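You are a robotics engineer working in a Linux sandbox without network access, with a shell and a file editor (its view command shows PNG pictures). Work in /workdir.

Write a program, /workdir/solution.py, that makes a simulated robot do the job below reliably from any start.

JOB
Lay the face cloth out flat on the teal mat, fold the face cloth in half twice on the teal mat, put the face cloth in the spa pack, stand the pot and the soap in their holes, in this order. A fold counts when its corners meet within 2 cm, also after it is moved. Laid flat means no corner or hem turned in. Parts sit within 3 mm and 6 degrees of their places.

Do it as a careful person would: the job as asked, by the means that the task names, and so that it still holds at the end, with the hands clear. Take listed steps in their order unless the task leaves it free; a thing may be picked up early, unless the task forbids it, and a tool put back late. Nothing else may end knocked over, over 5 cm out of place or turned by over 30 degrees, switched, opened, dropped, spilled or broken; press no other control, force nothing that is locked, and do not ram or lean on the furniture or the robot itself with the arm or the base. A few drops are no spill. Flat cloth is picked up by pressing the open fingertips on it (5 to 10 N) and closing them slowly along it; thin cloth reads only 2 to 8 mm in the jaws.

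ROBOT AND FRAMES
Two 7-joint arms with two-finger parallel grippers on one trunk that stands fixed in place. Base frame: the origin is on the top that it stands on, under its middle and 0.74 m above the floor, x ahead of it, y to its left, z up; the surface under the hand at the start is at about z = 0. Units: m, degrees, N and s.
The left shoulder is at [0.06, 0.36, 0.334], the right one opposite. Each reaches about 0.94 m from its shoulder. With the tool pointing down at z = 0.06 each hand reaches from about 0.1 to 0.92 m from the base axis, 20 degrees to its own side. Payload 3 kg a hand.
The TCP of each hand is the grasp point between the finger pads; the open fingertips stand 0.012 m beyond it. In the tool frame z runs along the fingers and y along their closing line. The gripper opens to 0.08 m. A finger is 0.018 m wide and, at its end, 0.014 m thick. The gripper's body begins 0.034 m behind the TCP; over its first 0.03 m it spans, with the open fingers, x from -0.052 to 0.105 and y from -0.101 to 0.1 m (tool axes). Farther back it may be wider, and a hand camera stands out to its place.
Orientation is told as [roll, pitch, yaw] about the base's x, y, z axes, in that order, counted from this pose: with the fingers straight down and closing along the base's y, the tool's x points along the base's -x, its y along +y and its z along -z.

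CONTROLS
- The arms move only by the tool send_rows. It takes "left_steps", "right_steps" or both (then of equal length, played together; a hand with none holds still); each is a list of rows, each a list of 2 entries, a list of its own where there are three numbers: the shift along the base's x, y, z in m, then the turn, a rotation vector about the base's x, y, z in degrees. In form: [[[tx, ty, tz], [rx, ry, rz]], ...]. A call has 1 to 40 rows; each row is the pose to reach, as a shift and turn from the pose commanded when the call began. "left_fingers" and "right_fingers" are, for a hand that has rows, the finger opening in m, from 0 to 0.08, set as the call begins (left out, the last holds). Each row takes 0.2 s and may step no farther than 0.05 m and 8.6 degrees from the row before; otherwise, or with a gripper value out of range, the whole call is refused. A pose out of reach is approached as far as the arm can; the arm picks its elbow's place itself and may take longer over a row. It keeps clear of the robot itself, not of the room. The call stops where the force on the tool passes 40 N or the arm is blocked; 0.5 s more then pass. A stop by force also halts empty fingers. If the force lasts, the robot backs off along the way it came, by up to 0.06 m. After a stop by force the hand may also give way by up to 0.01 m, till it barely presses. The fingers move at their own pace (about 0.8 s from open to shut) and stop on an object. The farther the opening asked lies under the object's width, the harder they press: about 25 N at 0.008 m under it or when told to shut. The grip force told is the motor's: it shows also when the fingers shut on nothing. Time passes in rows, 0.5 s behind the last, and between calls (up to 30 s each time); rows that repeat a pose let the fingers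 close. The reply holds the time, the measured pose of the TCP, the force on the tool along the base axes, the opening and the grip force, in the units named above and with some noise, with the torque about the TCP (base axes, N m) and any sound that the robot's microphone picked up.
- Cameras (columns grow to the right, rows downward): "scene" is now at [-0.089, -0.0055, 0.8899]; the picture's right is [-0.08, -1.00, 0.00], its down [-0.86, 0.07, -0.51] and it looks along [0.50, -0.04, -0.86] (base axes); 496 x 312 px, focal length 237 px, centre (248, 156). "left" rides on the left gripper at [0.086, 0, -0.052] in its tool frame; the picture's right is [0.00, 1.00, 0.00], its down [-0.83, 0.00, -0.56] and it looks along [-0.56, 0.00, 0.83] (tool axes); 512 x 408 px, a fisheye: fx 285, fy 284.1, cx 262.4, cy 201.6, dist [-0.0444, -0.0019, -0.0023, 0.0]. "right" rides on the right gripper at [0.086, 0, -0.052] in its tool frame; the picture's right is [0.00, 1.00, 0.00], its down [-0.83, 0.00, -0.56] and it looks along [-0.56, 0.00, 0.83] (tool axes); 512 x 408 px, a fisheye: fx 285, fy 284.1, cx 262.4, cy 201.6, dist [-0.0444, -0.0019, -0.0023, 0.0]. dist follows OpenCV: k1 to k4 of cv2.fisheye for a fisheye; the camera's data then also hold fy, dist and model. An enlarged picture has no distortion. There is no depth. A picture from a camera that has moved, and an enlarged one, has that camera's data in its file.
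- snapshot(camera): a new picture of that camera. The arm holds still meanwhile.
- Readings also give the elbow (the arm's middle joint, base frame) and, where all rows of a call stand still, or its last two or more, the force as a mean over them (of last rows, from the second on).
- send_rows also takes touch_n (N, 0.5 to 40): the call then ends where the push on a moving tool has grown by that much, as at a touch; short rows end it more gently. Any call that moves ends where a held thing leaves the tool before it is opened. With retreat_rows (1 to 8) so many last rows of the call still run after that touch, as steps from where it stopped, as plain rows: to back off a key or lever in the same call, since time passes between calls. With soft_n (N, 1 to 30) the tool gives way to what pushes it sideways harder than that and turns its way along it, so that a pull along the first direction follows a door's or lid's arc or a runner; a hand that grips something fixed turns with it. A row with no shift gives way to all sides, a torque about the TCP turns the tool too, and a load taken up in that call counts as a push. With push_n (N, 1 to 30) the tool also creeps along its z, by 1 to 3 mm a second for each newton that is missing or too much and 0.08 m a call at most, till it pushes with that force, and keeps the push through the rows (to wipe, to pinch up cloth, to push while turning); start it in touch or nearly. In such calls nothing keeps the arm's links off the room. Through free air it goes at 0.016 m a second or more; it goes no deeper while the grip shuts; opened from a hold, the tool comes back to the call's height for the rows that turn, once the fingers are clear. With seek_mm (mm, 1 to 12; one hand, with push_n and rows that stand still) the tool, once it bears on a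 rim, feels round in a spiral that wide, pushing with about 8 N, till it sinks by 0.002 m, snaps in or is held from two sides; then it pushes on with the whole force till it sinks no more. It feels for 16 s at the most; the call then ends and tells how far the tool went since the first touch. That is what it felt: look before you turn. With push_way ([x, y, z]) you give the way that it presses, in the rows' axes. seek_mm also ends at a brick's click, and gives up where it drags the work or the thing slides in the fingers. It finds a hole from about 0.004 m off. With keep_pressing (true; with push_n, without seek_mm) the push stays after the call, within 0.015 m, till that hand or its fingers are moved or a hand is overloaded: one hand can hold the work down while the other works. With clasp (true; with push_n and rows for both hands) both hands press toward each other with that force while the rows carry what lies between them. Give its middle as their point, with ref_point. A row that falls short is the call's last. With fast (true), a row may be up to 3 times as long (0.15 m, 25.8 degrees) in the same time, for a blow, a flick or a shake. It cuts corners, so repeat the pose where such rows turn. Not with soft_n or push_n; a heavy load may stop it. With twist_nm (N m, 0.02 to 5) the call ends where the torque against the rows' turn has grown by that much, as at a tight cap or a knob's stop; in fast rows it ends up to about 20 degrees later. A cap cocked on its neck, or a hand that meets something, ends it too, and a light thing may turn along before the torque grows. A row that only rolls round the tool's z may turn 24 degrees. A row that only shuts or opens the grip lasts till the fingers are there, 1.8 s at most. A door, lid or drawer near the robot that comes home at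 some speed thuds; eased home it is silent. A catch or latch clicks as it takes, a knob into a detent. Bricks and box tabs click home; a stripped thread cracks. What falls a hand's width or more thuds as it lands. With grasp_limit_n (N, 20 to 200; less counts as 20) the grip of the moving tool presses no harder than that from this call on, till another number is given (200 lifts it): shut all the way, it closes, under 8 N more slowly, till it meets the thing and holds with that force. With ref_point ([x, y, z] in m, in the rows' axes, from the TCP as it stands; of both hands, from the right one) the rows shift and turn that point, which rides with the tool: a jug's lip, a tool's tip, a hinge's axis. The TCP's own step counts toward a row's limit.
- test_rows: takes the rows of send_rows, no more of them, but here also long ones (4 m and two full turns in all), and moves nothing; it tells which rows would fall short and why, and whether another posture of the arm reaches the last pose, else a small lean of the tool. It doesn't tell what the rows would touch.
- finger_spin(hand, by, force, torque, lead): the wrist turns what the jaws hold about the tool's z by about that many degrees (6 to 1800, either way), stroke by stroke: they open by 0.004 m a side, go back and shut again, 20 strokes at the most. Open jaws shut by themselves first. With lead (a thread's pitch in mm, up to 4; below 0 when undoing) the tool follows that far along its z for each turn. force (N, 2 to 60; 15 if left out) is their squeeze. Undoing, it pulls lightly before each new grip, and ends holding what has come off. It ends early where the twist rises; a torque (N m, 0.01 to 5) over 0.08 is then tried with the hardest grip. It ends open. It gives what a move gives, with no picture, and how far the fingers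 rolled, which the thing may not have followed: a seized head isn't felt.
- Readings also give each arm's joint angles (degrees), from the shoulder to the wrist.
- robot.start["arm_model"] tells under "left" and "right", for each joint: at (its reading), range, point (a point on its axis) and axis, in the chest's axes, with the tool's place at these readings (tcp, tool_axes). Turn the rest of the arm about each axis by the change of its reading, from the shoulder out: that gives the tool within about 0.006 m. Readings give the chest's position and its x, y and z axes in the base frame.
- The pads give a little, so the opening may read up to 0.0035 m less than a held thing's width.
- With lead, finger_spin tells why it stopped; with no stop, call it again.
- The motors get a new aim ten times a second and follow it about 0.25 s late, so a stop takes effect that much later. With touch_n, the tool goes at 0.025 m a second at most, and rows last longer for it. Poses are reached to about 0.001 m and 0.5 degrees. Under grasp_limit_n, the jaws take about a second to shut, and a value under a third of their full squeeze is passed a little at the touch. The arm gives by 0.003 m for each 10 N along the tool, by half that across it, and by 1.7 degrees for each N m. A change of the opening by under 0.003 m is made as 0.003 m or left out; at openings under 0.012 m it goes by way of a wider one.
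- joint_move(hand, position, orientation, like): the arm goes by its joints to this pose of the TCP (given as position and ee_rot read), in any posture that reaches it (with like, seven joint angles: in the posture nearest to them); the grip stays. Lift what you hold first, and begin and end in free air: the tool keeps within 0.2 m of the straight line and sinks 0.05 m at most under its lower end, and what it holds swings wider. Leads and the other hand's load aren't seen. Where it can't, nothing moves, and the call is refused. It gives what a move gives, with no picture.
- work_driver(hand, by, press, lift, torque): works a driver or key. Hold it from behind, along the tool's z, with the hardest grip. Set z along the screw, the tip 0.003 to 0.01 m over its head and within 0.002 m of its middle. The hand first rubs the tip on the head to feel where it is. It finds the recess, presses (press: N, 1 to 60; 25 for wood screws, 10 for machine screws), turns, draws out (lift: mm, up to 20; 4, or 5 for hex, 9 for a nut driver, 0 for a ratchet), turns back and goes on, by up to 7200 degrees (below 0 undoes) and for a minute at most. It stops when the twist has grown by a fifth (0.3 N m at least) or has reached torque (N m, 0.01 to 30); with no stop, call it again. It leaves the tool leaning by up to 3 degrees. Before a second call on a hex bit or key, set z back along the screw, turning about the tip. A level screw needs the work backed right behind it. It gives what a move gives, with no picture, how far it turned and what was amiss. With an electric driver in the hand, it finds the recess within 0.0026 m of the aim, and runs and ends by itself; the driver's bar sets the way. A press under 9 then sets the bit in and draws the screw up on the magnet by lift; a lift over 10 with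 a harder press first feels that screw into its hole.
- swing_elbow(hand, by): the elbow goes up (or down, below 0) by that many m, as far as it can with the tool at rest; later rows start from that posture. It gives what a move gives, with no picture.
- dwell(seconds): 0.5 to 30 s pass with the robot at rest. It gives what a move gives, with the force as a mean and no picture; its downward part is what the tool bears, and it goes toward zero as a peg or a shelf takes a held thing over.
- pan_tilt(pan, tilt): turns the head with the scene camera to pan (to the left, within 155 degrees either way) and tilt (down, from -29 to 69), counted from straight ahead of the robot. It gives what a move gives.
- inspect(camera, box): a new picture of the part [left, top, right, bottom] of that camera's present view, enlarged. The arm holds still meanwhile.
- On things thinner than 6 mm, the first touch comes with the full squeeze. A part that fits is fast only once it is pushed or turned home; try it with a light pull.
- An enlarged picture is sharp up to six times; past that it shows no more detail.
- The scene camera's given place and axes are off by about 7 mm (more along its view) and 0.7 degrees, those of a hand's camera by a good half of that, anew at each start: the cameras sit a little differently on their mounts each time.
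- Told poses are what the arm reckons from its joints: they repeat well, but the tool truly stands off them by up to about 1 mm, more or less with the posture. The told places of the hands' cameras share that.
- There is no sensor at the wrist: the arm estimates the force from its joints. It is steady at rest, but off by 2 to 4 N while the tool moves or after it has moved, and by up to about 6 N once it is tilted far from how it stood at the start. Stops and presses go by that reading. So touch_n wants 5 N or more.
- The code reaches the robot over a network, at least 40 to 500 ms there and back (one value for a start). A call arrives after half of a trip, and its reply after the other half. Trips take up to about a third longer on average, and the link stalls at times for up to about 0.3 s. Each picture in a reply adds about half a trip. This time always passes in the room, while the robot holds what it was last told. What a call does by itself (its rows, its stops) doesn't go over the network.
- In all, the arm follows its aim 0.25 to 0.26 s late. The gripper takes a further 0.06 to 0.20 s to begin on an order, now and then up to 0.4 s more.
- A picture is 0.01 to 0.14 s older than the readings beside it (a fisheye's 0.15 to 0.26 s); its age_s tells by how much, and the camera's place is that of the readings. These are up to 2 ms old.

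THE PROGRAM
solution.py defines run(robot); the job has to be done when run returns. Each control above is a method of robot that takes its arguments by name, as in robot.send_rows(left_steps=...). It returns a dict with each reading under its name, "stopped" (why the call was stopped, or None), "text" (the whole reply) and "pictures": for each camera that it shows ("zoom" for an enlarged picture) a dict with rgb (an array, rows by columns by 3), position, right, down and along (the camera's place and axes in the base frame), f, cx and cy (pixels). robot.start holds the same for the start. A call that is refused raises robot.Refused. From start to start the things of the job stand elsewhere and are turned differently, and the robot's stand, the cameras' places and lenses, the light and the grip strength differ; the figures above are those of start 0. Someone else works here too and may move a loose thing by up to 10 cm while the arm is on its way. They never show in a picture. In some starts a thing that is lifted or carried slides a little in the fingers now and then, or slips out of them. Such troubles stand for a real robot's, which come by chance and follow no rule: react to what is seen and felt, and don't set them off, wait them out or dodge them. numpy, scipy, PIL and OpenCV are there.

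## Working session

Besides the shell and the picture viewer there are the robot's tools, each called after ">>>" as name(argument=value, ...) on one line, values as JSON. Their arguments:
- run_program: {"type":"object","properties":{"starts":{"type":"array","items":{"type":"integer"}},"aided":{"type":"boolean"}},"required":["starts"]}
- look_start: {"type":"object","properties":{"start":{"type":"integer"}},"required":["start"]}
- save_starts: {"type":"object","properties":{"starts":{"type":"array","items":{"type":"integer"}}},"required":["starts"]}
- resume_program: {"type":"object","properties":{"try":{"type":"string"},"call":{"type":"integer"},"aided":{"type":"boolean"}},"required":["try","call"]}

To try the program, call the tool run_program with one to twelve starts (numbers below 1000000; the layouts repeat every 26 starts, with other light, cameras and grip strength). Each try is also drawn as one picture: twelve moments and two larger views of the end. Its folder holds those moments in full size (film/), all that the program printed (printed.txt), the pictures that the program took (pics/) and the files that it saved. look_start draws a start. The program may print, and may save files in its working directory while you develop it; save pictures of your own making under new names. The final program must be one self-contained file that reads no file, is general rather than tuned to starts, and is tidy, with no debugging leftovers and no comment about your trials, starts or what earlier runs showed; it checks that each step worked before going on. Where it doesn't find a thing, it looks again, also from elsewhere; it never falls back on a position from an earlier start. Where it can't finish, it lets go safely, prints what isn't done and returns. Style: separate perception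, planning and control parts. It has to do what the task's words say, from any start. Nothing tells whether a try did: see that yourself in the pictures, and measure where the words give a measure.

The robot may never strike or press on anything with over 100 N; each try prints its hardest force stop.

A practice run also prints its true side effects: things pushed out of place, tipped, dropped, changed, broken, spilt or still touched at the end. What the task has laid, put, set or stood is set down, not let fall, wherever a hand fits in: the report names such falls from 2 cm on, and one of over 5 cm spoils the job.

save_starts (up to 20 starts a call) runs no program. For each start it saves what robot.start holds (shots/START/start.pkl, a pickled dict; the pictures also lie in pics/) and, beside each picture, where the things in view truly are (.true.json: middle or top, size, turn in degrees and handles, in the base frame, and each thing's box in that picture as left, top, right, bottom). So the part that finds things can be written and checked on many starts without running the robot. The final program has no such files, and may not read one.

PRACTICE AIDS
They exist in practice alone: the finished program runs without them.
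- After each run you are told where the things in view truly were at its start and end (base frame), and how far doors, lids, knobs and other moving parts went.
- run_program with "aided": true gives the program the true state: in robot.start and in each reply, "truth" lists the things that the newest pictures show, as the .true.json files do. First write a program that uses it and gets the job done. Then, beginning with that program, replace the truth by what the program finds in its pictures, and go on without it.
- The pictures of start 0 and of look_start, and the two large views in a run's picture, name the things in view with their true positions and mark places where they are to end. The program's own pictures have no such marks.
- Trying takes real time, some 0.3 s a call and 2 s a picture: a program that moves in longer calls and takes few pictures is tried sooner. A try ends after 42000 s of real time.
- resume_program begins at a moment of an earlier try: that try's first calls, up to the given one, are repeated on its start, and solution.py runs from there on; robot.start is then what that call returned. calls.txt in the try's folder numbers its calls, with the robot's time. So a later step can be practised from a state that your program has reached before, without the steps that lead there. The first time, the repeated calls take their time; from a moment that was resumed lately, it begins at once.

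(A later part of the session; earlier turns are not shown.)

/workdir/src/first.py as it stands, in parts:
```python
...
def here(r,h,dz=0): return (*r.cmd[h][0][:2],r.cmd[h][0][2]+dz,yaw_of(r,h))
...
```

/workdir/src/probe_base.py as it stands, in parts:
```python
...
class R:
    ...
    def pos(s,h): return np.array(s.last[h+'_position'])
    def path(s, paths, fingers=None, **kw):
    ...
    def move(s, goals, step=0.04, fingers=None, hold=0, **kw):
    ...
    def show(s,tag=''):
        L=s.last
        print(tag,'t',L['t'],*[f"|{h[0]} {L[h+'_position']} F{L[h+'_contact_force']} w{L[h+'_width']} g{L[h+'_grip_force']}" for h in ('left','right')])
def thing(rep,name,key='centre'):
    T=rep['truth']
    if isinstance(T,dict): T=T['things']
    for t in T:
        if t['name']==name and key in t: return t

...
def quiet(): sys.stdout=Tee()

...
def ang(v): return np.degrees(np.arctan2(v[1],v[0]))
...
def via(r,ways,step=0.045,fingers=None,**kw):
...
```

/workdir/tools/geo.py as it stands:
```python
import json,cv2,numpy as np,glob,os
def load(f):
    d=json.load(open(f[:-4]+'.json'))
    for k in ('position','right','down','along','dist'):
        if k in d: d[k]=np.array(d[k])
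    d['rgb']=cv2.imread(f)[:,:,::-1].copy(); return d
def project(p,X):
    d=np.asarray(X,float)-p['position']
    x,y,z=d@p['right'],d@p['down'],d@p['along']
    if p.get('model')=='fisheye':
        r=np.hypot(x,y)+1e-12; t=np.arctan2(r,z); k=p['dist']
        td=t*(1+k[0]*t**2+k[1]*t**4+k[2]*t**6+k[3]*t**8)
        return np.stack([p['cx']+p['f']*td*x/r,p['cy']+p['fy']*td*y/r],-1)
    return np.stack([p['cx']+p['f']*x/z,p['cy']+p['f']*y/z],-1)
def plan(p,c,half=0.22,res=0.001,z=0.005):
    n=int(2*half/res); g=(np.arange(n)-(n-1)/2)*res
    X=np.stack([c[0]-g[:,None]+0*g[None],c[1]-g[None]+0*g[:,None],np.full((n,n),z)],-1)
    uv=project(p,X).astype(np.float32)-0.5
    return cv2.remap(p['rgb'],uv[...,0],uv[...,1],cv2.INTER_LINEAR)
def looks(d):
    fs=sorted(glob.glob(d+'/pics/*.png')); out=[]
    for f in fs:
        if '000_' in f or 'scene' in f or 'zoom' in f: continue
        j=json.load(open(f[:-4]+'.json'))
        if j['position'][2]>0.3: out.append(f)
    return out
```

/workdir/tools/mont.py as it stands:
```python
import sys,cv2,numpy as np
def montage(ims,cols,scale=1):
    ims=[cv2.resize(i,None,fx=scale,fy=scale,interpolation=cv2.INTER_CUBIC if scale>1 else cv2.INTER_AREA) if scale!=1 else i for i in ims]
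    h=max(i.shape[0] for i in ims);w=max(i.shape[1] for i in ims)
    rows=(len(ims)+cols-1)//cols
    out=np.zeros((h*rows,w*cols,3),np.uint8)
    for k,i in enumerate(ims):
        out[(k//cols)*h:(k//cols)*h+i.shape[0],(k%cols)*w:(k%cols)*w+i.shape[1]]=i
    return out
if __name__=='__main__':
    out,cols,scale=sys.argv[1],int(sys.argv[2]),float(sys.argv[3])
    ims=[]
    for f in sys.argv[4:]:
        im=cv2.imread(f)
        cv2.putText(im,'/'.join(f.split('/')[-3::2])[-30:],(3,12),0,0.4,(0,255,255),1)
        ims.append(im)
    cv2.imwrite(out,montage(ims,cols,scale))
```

View /workdir/view/m.png

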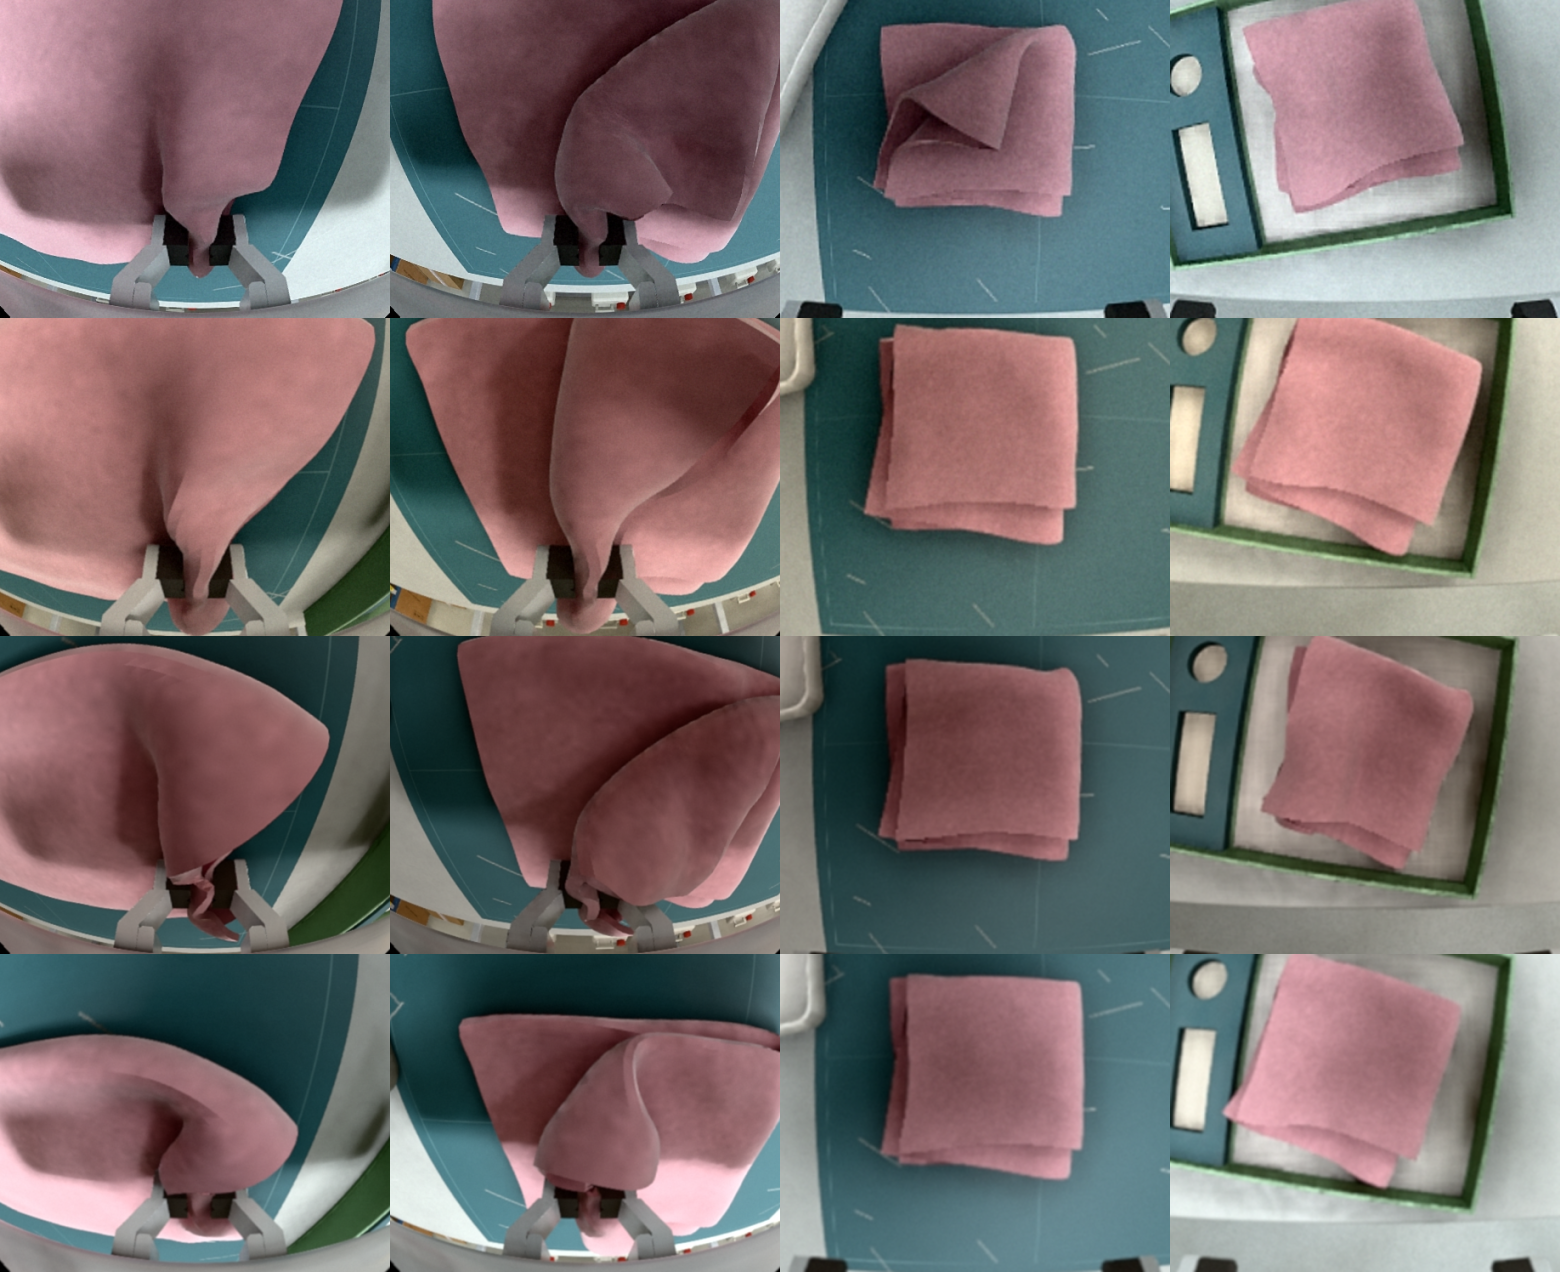

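```bash
cd /workdir && cat shots/5/pics/000_scene.true.json | python3 -c "
import json,sys
for t in json.load(sys.stdin)['things']: print(t)" | cut -c1-420; ls start0/pics; grep -rn "test_rows" src/*.py | cut -c1-200 | head; grep -rhi -A3 "fall short\|would" runs/00[2-9]*/printed.txt runs/00[2-9]*/log.txt 2>/dev/null | head -12 | cut -c1-400; cat > /tmp/v.py <<'E'
import sys; sys.path.insert(0,'tools')
from geo import *
from mont import montage
ims=[]
for run,s in (('018',12),('018',28),('018',5),('018',31)):
    T=json.load(open(f'shots/{s%26}/pics/000_scene.true.json'))['things']
    P=[t for t in T if t['name']=='spa pack' and 'centre' in t][0]
    f=sorted(glob.glob(f'runs/{run}_start{s}/pics/*.png'))[-1]
    p=load(f); ims.append(plan(p,P['centre'],0.17,0.0007,z=0.02)[:,:,::-1])
cv2.imwrite('view/m.png',montage(ims,4,0.9))
E
python3 /tmp/v.py
```

```text
{'name': 'face cloth', 'centre': [0.379, -0.3, 0.018], 'corners': [[0.293, -0.4, 0.016], [0.481, -0.376, 0.007], [0.471, -0.225, 0.007], [0.27, -0.223, 0.011]], 'top_z': 0.048, 'own_corners': [[0.293, -0.4, 0.016], [0.481, -0.376, 0.007], [0.471, -0.225, 0.007], [0.27, -0.223, 0.011]], 'lies_open': 0.39, 'box': [290, 154, 332, 192]}
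{'name': 'teal mat', 'top': [0.5, -0.01, 0.0], 'size': [0.39, 0.39], 'yaw': 90.0}
{'name': 'spa pack', 'top': [0.577, 0.413, 0.004], 'size': [0.204, 0.206], 'yaw': -99.0}
{'name': 'spa pack', 'centre': [0.571, 0.375, 0.018], 'size': [0.29, 0.216, 0.035], 'yaw': -99.0, 'tilt': 0, 'foot_top_z': [0.0, 0.035], 'box': [153, 123, 216, 163]}
{'name': 'night cream pot', 'centre': [0.387, 0.277, 0.016], 'size': [0.035, 0.035, 0.032], 'yaw': 86.0, 'tilt': 0, 'foot_top_z': [0.0, 0.032], 'box': [194, 166, 202, 175]}
{'name': 'boxed soap', 'centre': [0.338, 0.359, 0.014], 'size': [0.033, 0.085, 0.027], 'yaw': -166.0, 'tilt': 0, 'foot_top_z': [0.0, 0.027], 'box': [171, 174, 190, 184]}
{'name': 'face cloth tray', 'centre': [0.38, -0.299, 0.02], 'size': [0.19, 0.21, 0.04], 'yaw': 97.0, 'tilt': 0, 'foot_top_z': [0.0, 0.04], 'box': [287, 153, 335, 195]}
000_left.json
000_left.png
000_right.json
000_right.png
000_scene.json
000_scene.png
   TXT left hand out of reach, approached as far as the arm can: row 4 (row 4: the arm would meet the other arm; short by 0.023 m and 0.0 degrees)
 t 5.6 | left [0.4233, -0.2041, 0.1067] [-0.2, 0.0, -83.0] F[1.8, -1.1, -3.1] w0.0302 g0.1 | right [0.443, -0.3646, 0.0873] [0.0, 0.2, 96.8] F[0.7, 1.9, -0.9] w0.0297 g0.1
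STOP stopped in row 18 (right hand): the force on the tool changed by as much as was asked; the commanded pose now lies on the row's line, as far along as the tool got
   TXT stopped in row 18 (right hand): the force on the tool changed by as much as was asked; the commanded pose now lies on the row's line, as far along as the tool got
--
   TXT left hand out of reach, approached as far as the arm can: row 1 (row 1: the arm would meet the other arm; short by 0.02 m and 0.0 degrees)
 t 27.1 | left [0.4266, -0.2354, 0.1024] [-0.3, 0.0, -83.0] F[0.4, -0.5, -1.5] w0.0038 g31.9 | right [0.4435, -0.3679, 0.1265] [-0.2, 0.3, 96.7] F[1.8, 2.0, -0.2] w0.0 g24.4
 t 30.7 | left [0.3995, 0.1104, 0.3805] [0.3, -0.2, -89.8] F[0.5, -0.9, -1.7] w0.0035 g31.9 | right [0.3989, -0.1092, 0.3789] [0.0, 0.0, 90.3] F[1.3, 2.0, -3.5] w0.0 g25.1
 cloth ([[0.36, 0.123, 0.015], [0.412, 0.114, 0.083], [0.431, 0.153, 0.303], [0.462, 0.16, 0.193]], 0.14, 0.379)
--
   TXT left hand out of reach, approached as far as the arm can: row 4 (row 4: the arm would meet the other arm; short by 0.033 m and 7.0 degrees)
 t 7.9 |l [0.4851, -0.226, 0.1207] F[-0.1, 0.1, 0.4] w0.0599 g0.1 |r [0.3026, -0.177, 0.0863] F[0.6, -0.3, 0.3] w0.0599 g0.1
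```

View /workdir/view/m.png

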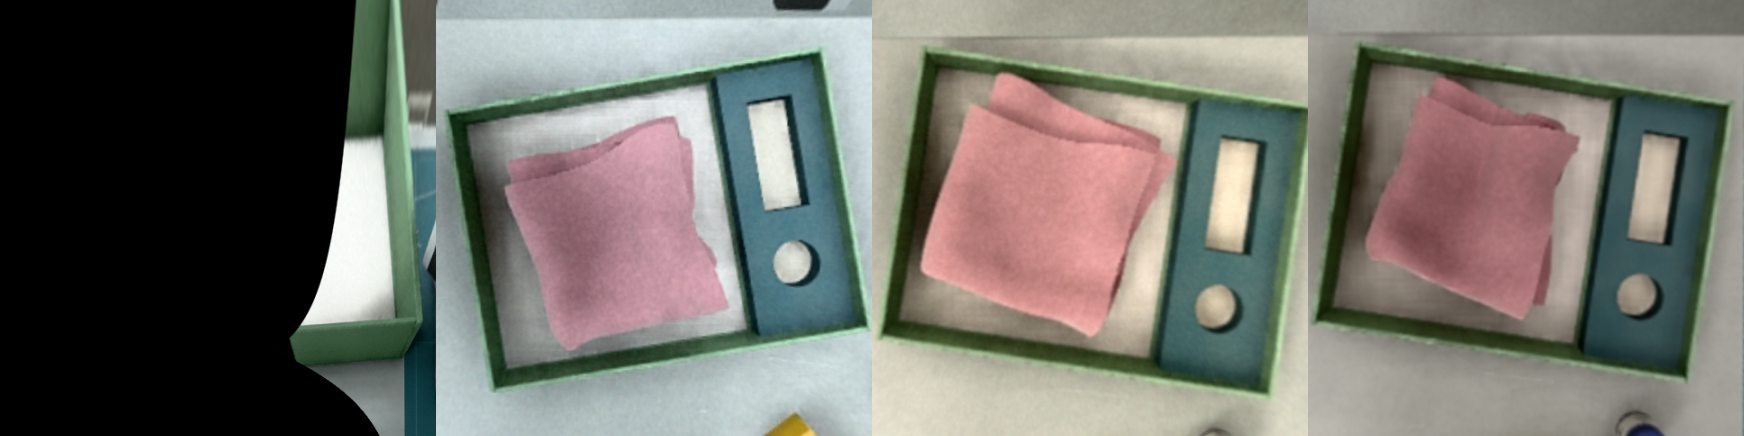

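View /workdir/start0/pics/000_scene.png

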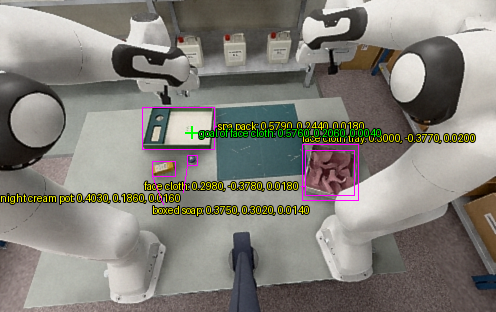

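```bash
cd /workdir && cat > /tmp/col.py <<'E'
import sys; sys.path.insert(0,'tools')
from geo import *
import collections
S=collections.defaultdict(list)
def unit(a): return np.array([np.cos(np.radians(a)),np.sin(np.radians(a)),0])
def white(im):
    L=np.log(im.reshape(-1,3)[::7].astype(float)+8); L=L[(L.min(1)>np.log(70))&(L.max(1)<np.log(255))]
    c=L-L[:,1:2]; m=np.zeros(3)
    for r in (0.25,0.15,0.08,0.08):
        k=np.abs(c-m).max(1)<r
        if k.sum()>50: m=np.median(c[k],0)
    return m
seen=set()
for d in sorted(glob.glob('runs/01[2-8]_start*')):
    s=int(d.split('start')[1]); T=json.load(open(f'shots/{s%26}/pics/000_scene.true.json'))['things']
    g=lambda n,k='centre':([t for t in T if t['name']==n and k in t] or [None])[0]
    if s in seen: continue
    seen.add(s)
    P=g('spa pack'); pc=np.array(P['centre']); a=unit(P['yaw']); b=unit(P['yaw']+90); so=g('boxed soap')
    pts={'mat':np.array(g('teal mat','top')['top'])+[0.03,0.03,0],'table':[0.27,0.1,0],'pot':np.array(g('night cream pot')['centre'])+[0,0,0.016]+unit(0)*0.0,
      'soap':np.array(so['centre'])+[0,0,0.013]+unit(so['yaw']+90)*0.037,'insert':pc+a*0.103+b*-0.022+[0,0,0.0],'bay':pc-a*0.08+b*0.04-[0,0,0.014],'wall':pc+b*0.105*np.sign(b[0])}
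    fs=sorted(glob.glob(d+'/pics/*.png'))
    for f in [d+'/pics/000_scene.png',d+'/pics/000_left.png']+looks(d)[:2]:
        p=load(f); w=white(p['rgb']); S['W'].append([w[0],w[2],0,0,0])
        Q=dict(pts)
        if '000' not in f: Q={k:v for k,v in pts.items() if k!='mat'}; Q['cloth']=np.array(g('teal mat','top')['top'])+[0.0,0.02,0]
        for n,X in Q.items():
            u,v=project(p,X)
            if 20<u<p['rgb'].shape[1]-20 and 20<v<p['rgb'].shape[0]*(0.65 if 'scene' not in f else 1):
                c=np.log(p['rgb'][int(v),int(u)].astype(float)+8); S[n+(' s' if 'scene' in f else ' h')].append([c[0]-c[1],c[2]-c[1],c[0]-c[1]-w[0],c[2]-c[1]-w[2],np.exp(c[1])/100])
for k,v in sorted(S.items()):
    v=np.array(v); print('%-9s %3d'%(k,len(v)),' | '.join(' '.join('%5.2f'%x for x in np.percentile(v[:,i],[3,25,50,75,97])) for i in (range(2) if k=='W' else (2,3,4))))
E
python3 /tmp/col.py
```

```text
W          84 -0.06 -0.01  0.02  0.04  0.08 | -0.13 -0.09 -0.06 -0.03  0.00
bay h      22 -0.03  0.02  0.02  0.03  0.04 | -0.01  0.00  0.01  0.02  0.05 |  2.16  2.26  2.44  2.56  2.63
bay s      22 -0.04 -0.00  0.01  0.02  0.03 | -0.02 -0.01 -0.01  0.01  0.04 |  2.03  2.36  2.48  2.52  2.62
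cloth h    40  0.26  0.29  0.31  0.32  0.33 |  0.07  0.08  0.08  0.09  0.09 |  1.50  1.67  1.77  1.85  1.99
insert h   22 -0.39 -0.34 -0.33 -0.31 -0.27 |  0.06  0.07  0.07  0.08  0.09 |  0.96  1.06  1.19  1.27  1.46
insert s   22 -0.33 -0.30 -0.25 -0.14  0.02 | -0.05 -0.02  0.03  0.05  0.07 |  0.83  1.04  1.23  1.37  1.98
mat h      19 -0.54 -0.52 -0.45 -0.43 -0.39 |  0.06  0.08  0.08  0.09  0.10 |  0.87  0.96  1.06  1.22  1.32
mat s      22 -0.39 -0.33 -0.30 -0.28 -0.20 |  0.05  0.06  0.06  0.07  0.08 |  0.99  1.16  1.28  1.36  1.52
pot h       8 -0.04 -0.01  0.01  0.02  0.02 | -0.00  0.01  0.11  0.18  0.32 |  0.75  1.15  1.67  1.91  1.93
pot s      22 -0.06 -0.02 -0.02 -0.01  0.01 |  0.01  0.09  0.17  0.20  0.33 |  0.61  1.09  1.27  1.52  2.20
soap h      2  0.25  0.25  0.25  0.25  0.25 | -1.02 -0.98 -0.94 -0.90 -0.86 |  1.75  1.78  1.83  1.88  1.91
soap s     22  0.01  0.08  0.14  0.21  0.30 | -1.55 -0.60 -0.36 -0.15 -0.02 |  0.80  1.56  1.84  2.00  2.23
table h    39 -0.01 -0.00 -0.00  0.00  0.01 | -0.04 -0.02 -0.01 -0.01  0.00 |  1.11  1.23  1.31  1.44  1.56
table s    22 -0.03 -0.02 -0.01 -0.01  0.01 | -0.02 -0.01  0.00  0.01  0.01 |  1.59  1.82  2.02  2.15  2.31
wall h     22 -0.25 -0.22 -0.20 -0.19 -0.18 | -0.37 -0.34 -0.30 -0.28 -0.24 |  0.93  1.05  1.16  1.25  1.55
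wall s     22 -0.23 -0.19 -0.13 -0.09 -0.04 | -0.35 -0.28 -0.21 -0.09 -0.04 |  0.99  1.15  1.39  1.71  2.10
```

```bash
cd /workdir && cat > src/p11.py <<'E'
def run(robot):
    quiet()
    import time,os; st=int(os.getcwd().split('start')[-1])
    r=R(robot); S=robot.start
    my=thing(S,'teal mat','top')['top'][1]; P=thing(S,'spa pack'); pot=thing(S,'night cream pot'); soap=thing(S,'boxed soap'); cl_=thing(S,'face cloth')
    for box in ([110,80,270,200],[230,80,390,220]): robot.inspect(camera='scene',box=box)
    o=robot.test_rows(left_steps=[[[0,-0.1,0],[0,0,0]]]); print('TEST',{k:v for k,v in o.items() if k!='truth'})
    o=robot.test_rows(left_steps=[[[0,-0.1,0],[0,0,0]],[[0.3,-0.7,-0.1],[0,0,60]]]); print('TEST',{k:v for k,v in o.items() if k!='truth'})
    def both(): robot.snapshot(camera='left'); robot.snapshot(camera='right')
    via(r,{'left':[(0.56,my+0.15,0.27,0,15)],'right':[(0.56,my-0.15,0.27,0,15)]}); both()
    via(r,{'left':[(0.5,my+0.14,0.29,-90)],'right':[(0.5,my-0.14,0.29,90)]}); both()
    via(r,{'left':[(0.50,my+0.15,0.29,-170)],'right':[(0.50,my-0.15,0.29,170)]}); both()
    tc=cl_['centre']
    via(r,{'left':[(0.5,my+0.25,0.29,-60)],'right':[(tc[0]+0.03,tc[1]+0.07,0.25,90,25)]}); robot.snapshot(camera='right')
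    via(r,{'right':[(0.58,-0.48,0.28,20)]})
    pc=np.array(P['centre'][:2]); a=unit(P['yaw']); b=unit(P['yaw']+90)
    yaw=P['yaw']%180-90
    H={'pot':pc+a*0.103-b*0.050,'soap':pc+a*0.103+b*0.036}
    ic=pc+a*0.103
    def over(p,z,yaw,pitch=25):
        c=-unit(yaw)*(0.086*np.cos(np.radians(pitch))-0.052*np.sin(np.radians(pitch)))
        via(r,{'left':[(*(np.array(p[:2])-c),z,yaw,pitch)]}); return robot.snapshot(camera='left')
    over(pc,0.25,0); over(H['pot'],0.10,yaw); over(H['soap'],0.10,yaw)
    q=pc+a*0.103-b*0.087
    via(r,{'left':[(*q,0.08,yaw),(*q,0.05,yaw)]},fingers={'left':0.0}); via(r,{'left':[(*q,0.015,yaw)]},touch_n=5,step=0.004); r.show('RES insert top'); via(r,{'left':[(*q,0.1,yaw)]})
    for name,t,full in (('pot',pot,'night cream pot'),('soap',soap,'boxed soap')):
        via(r,{'left':[here(r,'left',0.05)]},fingers={'left':0.06})
        o=over(t['centre'],0.2,0); t=thing(o,full); p=np.array(t['centre'][:2])
        g=0 if name=='pot' else (t['yaw']+90+120)%180-120
        if name=='pot': g=(ang(np.array(soap['centre'][:2])-p)+120)%180-120
        o=over(p,0.10,g); t=thing(o,full); p=np.array(t['centre'][:2]); print('TRUE',t)
        via(r,{'left':[(*p,0.07,g)]}); o=robot.snapshot(camera='left'); t=thing(o,full); p=np.array(t['centre'][:2])
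        via(r,{'left':[(*p,0.05,g),(*p,0.031,g)]},step=0.01)
        r.move({'left':(None,None)},fingers={'left':0},grasp_limit_n=20,hold=2); r.show('RES grip')
        o=robot.snapshot(camera='left'); print('RES held',thing(o,full))
        h=H[name]
        via(r,{'left':[(*p,0.09,g),(*h,0.09,yaw),(*h,0.062,yaw)]}); o=robot.snapshot(camera='left'); print('RES above',thing(o,full))
        via(r,{'left':[(*h,0.033,yaw)]},touch_n=6,step=0.004); r.show('RES in')
        if r.pos('left')[2]>0.04:
            r.move({'left':(None,None)},hold=2,push_n=8,seek_mm=7); r.show('RES seek')
        o=robot.snapshot(camera='left')
        w=r.last['left_width']; r.move({'left':(None,None)},fingers={'left':w+0.010},hold=2); via(r,{'left':[here(r,'left',0.05)]},step=0.02)
        o=over(h,0.10,yaw); t=thing(o,full); P2=thing(o,'spa pack'); d=np.array(t['centre'][:2])-P2['centre'][:2]
        print('RES placed',t,'hole',round(d@a,4),round(d@b,4),P2['centre'],P['centre'])
    over(pc,0.25,0)
E
cat src/probe_base.py src/first.py src/common.py src/p11.py > solution.py && for s in 2 5; do python3 tools/dry.py $s | tail -2; done
```

```text
dry ok 34 63
dry ok 34 65
```

>>> run_program(starts=[0,1,2,3,4,5,6,7,8,9,10,12], aided=true)

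```text
start 0: the program ran to its end; ended at 85 s after 65 calls; force stops 0; side effects: none; picture: runs/019_start0/film.png
truly, at the start (base frame, m): face cloth middle [0.298, -0.378, 0.018], its own corners [[0.174, -0.421, 0.016], [0.349, -0.494, 0.007], [0.415, -0.358, 0.007], [0.242, -0.256, 0.011]], 40% lying open; teal mat top [0.5, -0.11, 0.0], turned 90.0 degrees; spa pack top [0.576, 0.206, 0.004], turned 85.0 degrees; spa pack middle [0.579, 0.244, 0.018], turned 85.0 degrees; night cream pot middle [0.403, 0.186, 0.016], turned 102.0 degrees; boxed soap middle [0.375, 0.302, 0.014], turned 14.0 degrees; face cloth tray middle [0.3, -0.377, 0.02], turned 67.0 degrees
truly, at the end (base frame, m): face cloth middle [0.298, -0.378, 0.018], its own corners [[0.174, -0.421, 0.016], [0.349, -0.494, 0.007], [0.415, -0.358, 0.007], [0.242, -0.256, 0.011]], 40% lying open; teal mat top [0.5, -0.11, 0.0], turned 90.0 degrees; spa pack top [0.575, 0.206, 0.004], turned 85.0 degrees; spa pack middle [0.578, 0.244, 0.018], turned 85.0 degrees; night cream pot middle [0.638, 0.342, 0.024], turned 166.0 degrees; boxed soap middle [0.553, 0.349, 0.029], turned 85.0 degrees; face cloth tray middle [0.3, -0.377, 0.02], turned 67.0 degrees

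start 1: the program ran to its end; ended at 86 s after 63 calls; force stops 0; side effects: none; picture: runs/019_start1/film.png
truly, at the start (base frame, m): face cloth middle [0.292, -0.282, 0.018], its own corners [[0.208, -0.384, 0.016], [0.396, -0.355, 0.007], [0.381, -0.204, 0.007], [0.181, -0.207, 0.011]], 40% lying open; teal mat top [0.5, -0.01, 0.0], turned 90.0 degrees; spa pack top [0.567, 0.307, 0.004], turned 90.0 degrees; spa pack middle [0.567, 0.345, 0.018], turned 90.0 degrees; night cream pot middle [0.375, 0.287, 0.016], turned 88.0 degrees; boxed soap middle [0.387, 0.362, 0.014], turned 117.0 degrees
truly, at the end (base frame, m): face cloth middle [0.292, -0.282, 0.018], its own corners [[0.208, -0.384, 0.016], [0.396, -0.355, 0.007], [0.381, -0.204, 0.007], [0.181, -0.207, 0.011]], 40% lying open; teal mat top [0.5, -0.01, 0.0], turned 90.0 degrees; spa pack top [0.567, 0.307, 0.004], turned 90.0 degrees; spa pack middle [0.566, 0.345, 0.018], turned 90.0 degrees; night cream pot middle [0.617, 0.448, 0.024], turned -172.0 degrees; boxed soap middle [0.53, 0.448, 0.022], turned 90.0 degrees; face cloth tray middle [0.292, -0.28, 0.02], turned 99.0 degrees

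start 2: the program ran to its end; ended at 91 s after 65 calls; force stops 1, the hardest at 40 N; side effects: none; picture: runs/019_start2/film.png
truly, at the start (base frame, m): face cloth middle [0.415, -0.277, 0.018], its own corners [[0.288, -0.312, 0.016], [0.457, -0.397, 0.007], [0.533, -0.265, 0.007], [0.367, -0.152, 0.011]], 40% lying open; teal mat top [0.5, -0.06, 0.0], turned 90.0 degrees; spa pack top [0.545, 0.489, 0.004], turned -81.0 degrees; spa pack middle [0.551, 0.451, 0.018], turned -81.0 degrees; night cream pot middle [0.418, 0.243, 0.016], turned 101.0 degrees; boxed soap middle [0.347, 0.32, 0.014], turned -52.0 degrees; face cloth tray middle [0.416, -0.276, 0.02], turned 64.0 degrees
truly, at the end (base frame, m): face cloth middle [0.415, -0.277, 0.018], its own corners [[0.288, -0.312, 0.016], [0.457, -0.397, 0.007], [0.533, -0.265, 0.007], [0.367, -0.152, 0.011]], 40% lying open; teal mat top [0.5, -0.06, 0.0], turned 90.0 degrees; spa pack top [0.548, 0.491, 0.004], turned -80.0 degrees; spa pack middle [0.554, 0.453, 0.018], turned -80.0 degrees; night cream pot middle [0.52, 0.342, 0.024], turned 156.0 degrees; boxed soap middle [0.349, 0.32, 0.014], turned -51.0 degrees; face cloth tray middle [0.416, -0.276, 0.02], turned 64.0 degrees

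start 3: the program ran to its end; ended at 127 s after 64 calls; force stops 0; side effects: none; picture: runs/019_start3/film.png
truly, at the start (base frame, m): face cloth middle [0.413, -0.248, 0.018], its own corners [[0.392, -0.378, 0.016], [0.54, -0.259, 0.007], [0.452, -0.136, 0.007], [0.28, -0.239, 0.011]], 40% lying open; teal mat top [0.5, -0.01, 0.0], turned 90.0 degrees; spa pack top [0.577, 0.305, 0.004], turned 87.0 degrees; spa pack middle [0.579, 0.343, 0.018], turned 87.0 degrees; night cream pot middle [0.401, 0.279, 0.016], turned 80.0 degrees; boxed soap middle [0.37, 0.351, 0.014], turned 114.0 degrees; face cloth tray middle [0.413, -0.246, 0.02], turned 129.0 degrees
truly, at the end (base frame, m): face cloth middle [0.413, -0.248, 0.018], its own corners [[0.392, -0.378, 0.016], [0.54, -0.259, 0.007], [0.452, -0.136, 0.007], [0.28, -0.239, 0.011]], 40% lying open; teal mat top [0.5, -0.01, 0.0], turned 90.0 degrees; spa pack top [0.577, 0.315, 0.004], turned 88.0 degrees; spa pack middle [0.578, 0.353, 0.018], turned 88.0 degrees; night cream pot middle [0.521, 0.349, 0.021], turned 88.0 degrees; boxed soap middle [0.542, 0.45, 0.036], turned 87.0 degrees; face cloth tray middle [0.413, -0.246, 0.02], turned 129.0 degrees

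start 4: the program ran to its end; ended at 104 s after 65 calls; force stops 0; side effects: none; picture: runs/019_start4/film.png
truly, at the start (base frame, m): face cloth middle [0.322, -0.268, 0.018], its own corners [[0.191, -0.284, 0.016], [0.346, -0.393, 0.007], [0.441, -0.274, 0.007], [0.294, -0.138, 0.011]], 40% lying open; teal mat top [0.5, -0.01, 0.0], turned 90.0 degrees; spa pack top [0.575, 0.305, 0.004], turned 89.0 degrees; spa pack middle [0.576, 0.343, 0.018], turned 89.0 degrees; night cream pot middle [0.41, 0.258, 0.016], turned 104.0 degrees; boxed soap middle [0.379, 0.374, 0.014], turned -87.0 degrees; face cloth tray middle [0.324, -0.268, 0.02], turned 55.0 degrees
truly, at the end (base frame, m): face cloth middle [0.322, -0.268, 0.018], its own corners [[0.191, -0.284, 0.016], [0.346, -0.393, 0.007], [0.441, -0.274, 0.007], [0.294, -0.138, 0.011]], 40% lying open; teal mat top [0.5, -0.01, 0.0], turned 90.0 degrees; spa pack top [0.575, 0.304, 0.004], turned 89.0 degrees; spa pack middle [0.576, 0.342, 0.018], turned 89.0 degrees; night cream pot middle [0.607, 0.427, 0.038], turned 154.0 degrees; boxed soap middle [0.544, 0.446, 0.028], turned -91.0 degrees; face cloth tray middle [0.324, -0.268, 0.02], turned 55.0 degrees

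start 5: the program ran to its end; ended at 76 s after 63 calls; force stops 1, the hardest at 40 N; side effects: none; picture: runs/019_start5/film.png
truly, at the start (base frame, m): face cloth middle [0.379, -0.3, 0.018], its own corners [[0.293, -0.4, 0.016], [0.481, -0.376, 0.007], [0.471, -0.225, 0.007], [0.27, -0.223, 0.011]], 39% lying open; teal mat top [0.5, -0.01, 0.0], turned 90.0 degrees; spa pack top [0.577, 0.413, 0.004], turned -99.0 degrees; spa pack middle [0.571, 0.375, 0.018], turned -99.0 degrees; night cream pot middle [0.387, 0.277, 0.016], turned 86.0 degrees; boxed soap middle [0.338, 0.359, 0.014], turned -166.0 degrees; face cloth tray middle [0.38, -0.299, 0.02], turned 97.0 degrees
truly, at the end (base frame, m): face cloth middle [0.379, -0.3, 0.018], its own corners [[0.293, -0.4, 0.016], [0.481, -0.376, 0.007], [0.471, -0.225, 0.007], [0.27, -0.223, 0.011]], 39% lying open; teal mat top [0.5, -0.01, 0.0], turned 90.0 degrees; spa pack top [0.577, 0.413, 0.004], turned -99.0 degrees; spa pack middle [0.572, 0.375, 0.018], turned -99.0 degrees; night cream pot middle [0.505, 0.281, 0.024], turned 136.0 degrees; boxed soap middle [0.591, 0.268, 0.022], turned -99.0 degrees; face cloth tray middle [0.38, -0.299, 0.02], turned 97.0 degrees

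start 6: the program ran to its end; ended at 95 s after 64 calls; force stops 0; side effects: none; picture: runs/019_start6/film.png
truly, at the start (base frame, m): face cloth middle [0.28, -0.318, 0.018], its own corners [[0.19, -0.414, 0.016], [0.379, -0.398, 0.007], [0.375, -0.247, 0.007], [0.175, -0.237, 0.011]], 40% lying open; teal mat top [0.5, -0.01, 0.0], turned 90.0 degrees; spa pack top [0.559, 0.308, 0.004], turned 80.0 degrees; spa pack middle [0.565, 0.345, 0.018], turned 80.0 degrees; night cream pot middle [0.371, 0.248, 0.016], turned 94.0 degrees; boxed soap middle [0.33, 0.356, 0.014], turned 54.0 degrees; face cloth tray middle [0.281, -0.317, 0.02], turned 95.0 degrees
truly, at the end (base frame, m): face cloth middle [0.28, -0.318, 0.018], its own corners [[0.19, -0.414, 0.016], [0.379, -0.398, 0.007], [0.375, -0.247, 0.007], [0.175, -0.237, 0.011]], 40% lying open; teal mat top [0.5, -0.01, 0.0], turned 90.0 degrees; spa pack top [0.558, 0.309, 0.004], turned 80.0 degrees; spa pack middle [0.564, 0.346, 0.018], turned 80.0 degrees; night cream pot middle [0.632, 0.439, 0.024], turned 153.0 degrees; boxed soap middle [0.547, 0.455, 0.022], turned 80.0 degrees; face cloth tray middle [0.281, -0.317, 0.02], turned 95.0 degrees

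start 7: the program ran to its end; ended at 68 s after 63 calls; force stops 0; side effects: none; picture: runs/019_start7/film.png
truly, at the start (base frame, m): face cloth middle [0.47, -0.232, 0.018], its own corners [[0.422, -0.355, 0.016], [0.591, -0.27, 0.007], [0.53, -0.131, 0.007], [0.341, -0.196, 0.011]], 40% lying open; teal mat top [0.5, -0.01, 0.0], turned 90.0 degrees; spa pack top [0.579, 0.299, 0.004], turned 91.0 degrees; spa pack middle [0.578, 0.337, 0.018], turned 91.0 degrees; night cream pot middle [0.414, 0.274, 0.016], turned 92.0 degrees; boxed soap middle [0.361, 0.355, 0.014], turned 111.0 degrees; face cloth tray middle [0.47, -0.231, 0.02], turned 117.0 degrees
truly, at the end (base frame, m): face cloth middle [0.47, -0.232, 0.018], its own corners [[0.422, -0.355, 0.016], [0.591, -0.27, 0.007], [0.53, -0.131, 0.007], [0.341, -0.196, 0.011]], 40% lying open; teal mat top [0.5, -0.01, 0.0], turned 90.0 degrees; spa pack top [0.578, 0.299, 0.004], turned 91.0 degrees; spa pack middle [0.577, 0.337, 0.018], turned 91.0 degrees; night cream pot middle [0.626, 0.442, 0.024], turned 149.0 degrees; boxed soap middle [0.539, 0.44, 0.022], turned 91.0 degrees; face cloth tray middle [0.47, -0.231, 0.02], turned 117.0 degrees

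start 8: the program ran to its end; ended at 94 s after 65 calls; force stops 1, the hardest at 44 N; side effects: none; picture: runs/019_start8/film.png
truly, at the start (base frame, m): face cloth middle [0.41, -0.317, 0.018], its own corners [[0.302, -0.393, 0.016], [0.49, -0.415, 0.007], [0.516, -0.266, 0.007], [0.322, -0.216, 0.011]], 40% lying open; teal mat top [0.5, -0.01, 0.0], turned 90.0 degrees; spa pack top [0.563, 0.307, 0.004], turned 88.0 degrees; spa pack middle [0.565, 0.345, 0.018], turned 88.0 degrees; night cream pot middle [0.408, 0.264, 0.016], turned 96.0 degrees; boxed soap middle [0.386, 0.364, 0.014], turned -144.0 degrees; face cloth tray middle [0.41, -0.316, 0.02], turned 83.0 degrees
truly, at the end (base frame, m): face cloth middle [0.41, -0.317, 0.018], its own corners [[0.302, -0.393, 0.016], [0.49, -0.415, 0.007], [0.516, -0.266, 0.007], [0.322, -0.216, 0.011]], 40% lying open; teal mat top [0.5, -0.01, 0.0], turned 90.0 degrees; spa pack top [0.56, 0.305, 0.004], turned 88.0 degrees; spa pack middle [0.561, 0.343, 0.018], turned 88.0 degrees; night cream pot middle [0.408, 0.264, 0.016], turned 96.0 degrees; boxed soap middle [0.529, 0.447, 0.022], turned -92.0 degrees; face cloth tray middle [0.41, -0.316, 0.02], turned 83.0 degrees

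start 9: the program ran to its end; ended at 73 s after 63 calls; force stops 0; side effects: none; picture: runs/019_start9/film.png
truly, at the start (base frame, m): face cloth middle [0.339, -0.248, 0.018], its own corners [[0.259, -0.352, 0.016], [0.445, -0.317, 0.007], [0.426, -0.167, 0.007], [0.226, -0.177, 0.011]], 40% lying open; teal mat top [0.5, -0.01, 0.0], turned 90.0 degrees; spa pack top [0.577, 0.302, 0.004], turned 93.0 degrees; spa pack middle [0.575, 0.34, 0.018], turned 93.0 degrees; night cream pot middle [0.405, 0.259, 0.016], turned 93.0 degrees; boxed soap middle [0.331, 0.392, 0.014], turned -48.0 degrees; face cloth tray middle [0.34, -0.246, 0.02], turned 101.0 degrees
truly, at the end (base frame, m): face cloth middle [0.339, -0.248, 0.018], its own corners [[0.259, -0.352, 0.016], [0.445, -0.317, 0.007], [0.426, -0.167, 0.007], [0.226, -0.177, 0.011]], 40% lying open; teal mat top [0.5, -0.01, 0.0], turned 90.0 degrees; spa pack top [0.577, 0.302, 0.004], turned 93.0 degrees; spa pack middle [0.575, 0.34, 0.018], turned 93.0 degrees; night cream pot middle [0.619, 0.446, 0.024], turned 151.0 degrees; boxed soap middle [0.534, 0.44, 0.022], turned -87.0 degrees; face cloth tray middle [0.34, -0.246, 0.02], turned 101.0 degrees

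start 10: the program ran to its end; ended at 96 s after 65 calls; force stops 0; side effects: none; picture: runs/019_start10/film.png
truly, at the start (base frame, m): face cloth middle [0.335, -0.284, 0.018], its own corners [[0.204, -0.298, 0.016], [0.357, -0.409, 0.007], [0.454, -0.292, 0.007], [0.309, -0.153, 0.011]], 40% lying open; teal mat top [0.5, -0.01, 0.0], turned 90.0 degrees; spa pack top [0.56, 0.305, 0.004], turned 86.0 degrees; spa pack middle [0.562, 0.343, 0.018], turned 86.0 degrees; night cream pot middle [0.395, 0.258, 0.016], turned 79.0 degrees; boxed soap middle [0.355, 0.358, 0.014], turned -21.0 degrees
truly, at the end (base frame, m): face cloth middle [0.335, -0.284, 0.018], its own corners [[0.204, -0.298, 0.016], [0.357, -0.409, 0.007], [0.454, -0.292, 0.007], [0.309, -0.153, 0.011]], 40% lying open; teal mat top [0.5, -0.01, 0.0], turned 90.0 degrees; spa pack top [0.569, 0.312, 0.004], turned 86.0 degrees; spa pack middle [0.571, 0.35, 0.018], turned 86.0 degrees; night cream pot middle [0.398, 0.259, 0.016], turned 79.0 degrees; boxed soap middle [0.53, 0.453, 0.036], turned 85.0 degrees; face cloth tray middle [0.337, -0.284, 0.02], turned 54.0 degrees

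start 12: the program ran to its end; ended at 126 s after 65 calls; force stops 0; side effects: none; picture: runs/019_start12/film.png
truly, at the start (base frame, m): face cloth middle [0.36, -0.246, 0.018], its own corners [[0.232, -0.279, 0.016], [0.4, -0.366, 0.007], [0.478, -0.236, 0.007], [0.314, -0.12, 0.011]], 40% lying open; teal mat top [0.5, -0.01, 0.0], turned 90.0 degrees; spa pack top [0.584, 0.301, 0.004], turned 94.0 degrees; spa pack middle [0.581, 0.339, 0.018], turned 94.0 degrees; night cream pot middle [0.381, 0.289, 0.016], turned 117.0 degrees; boxed soap middle [0.33, 0.363, 0.014], turned 68.0 degrees; face cloth tray middle [0.361, -0.245, 0.02], turned 63.0 degrees
truly, at the end (base frame, m): face cloth middle [0.36, -0.246, 0.018], its own corners [[0.232, -0.279, 0.016], [0.4, -0.366, 0.007], [0.478, -0.236, 0.007], [0.314, -0.12, 0.011]], 40% lying open; teal mat top [0.5, -0.01, 0.0], turned 90.0 degrees; spa pack top [0.582, 0.293, 0.004], turned 93.0 degrees; spa pack middle [0.58, 0.331, 0.018], turned 93.0 degrees; night cream pot middle [0.626, 0.436, 0.024], turned 174.0 degrees; boxed soap middle [0.332, 0.364, 0.014], turned 68.0 degrees; face cloth tray middle [0.361, -0.245, 0.02], turned 63.0 degrees
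```

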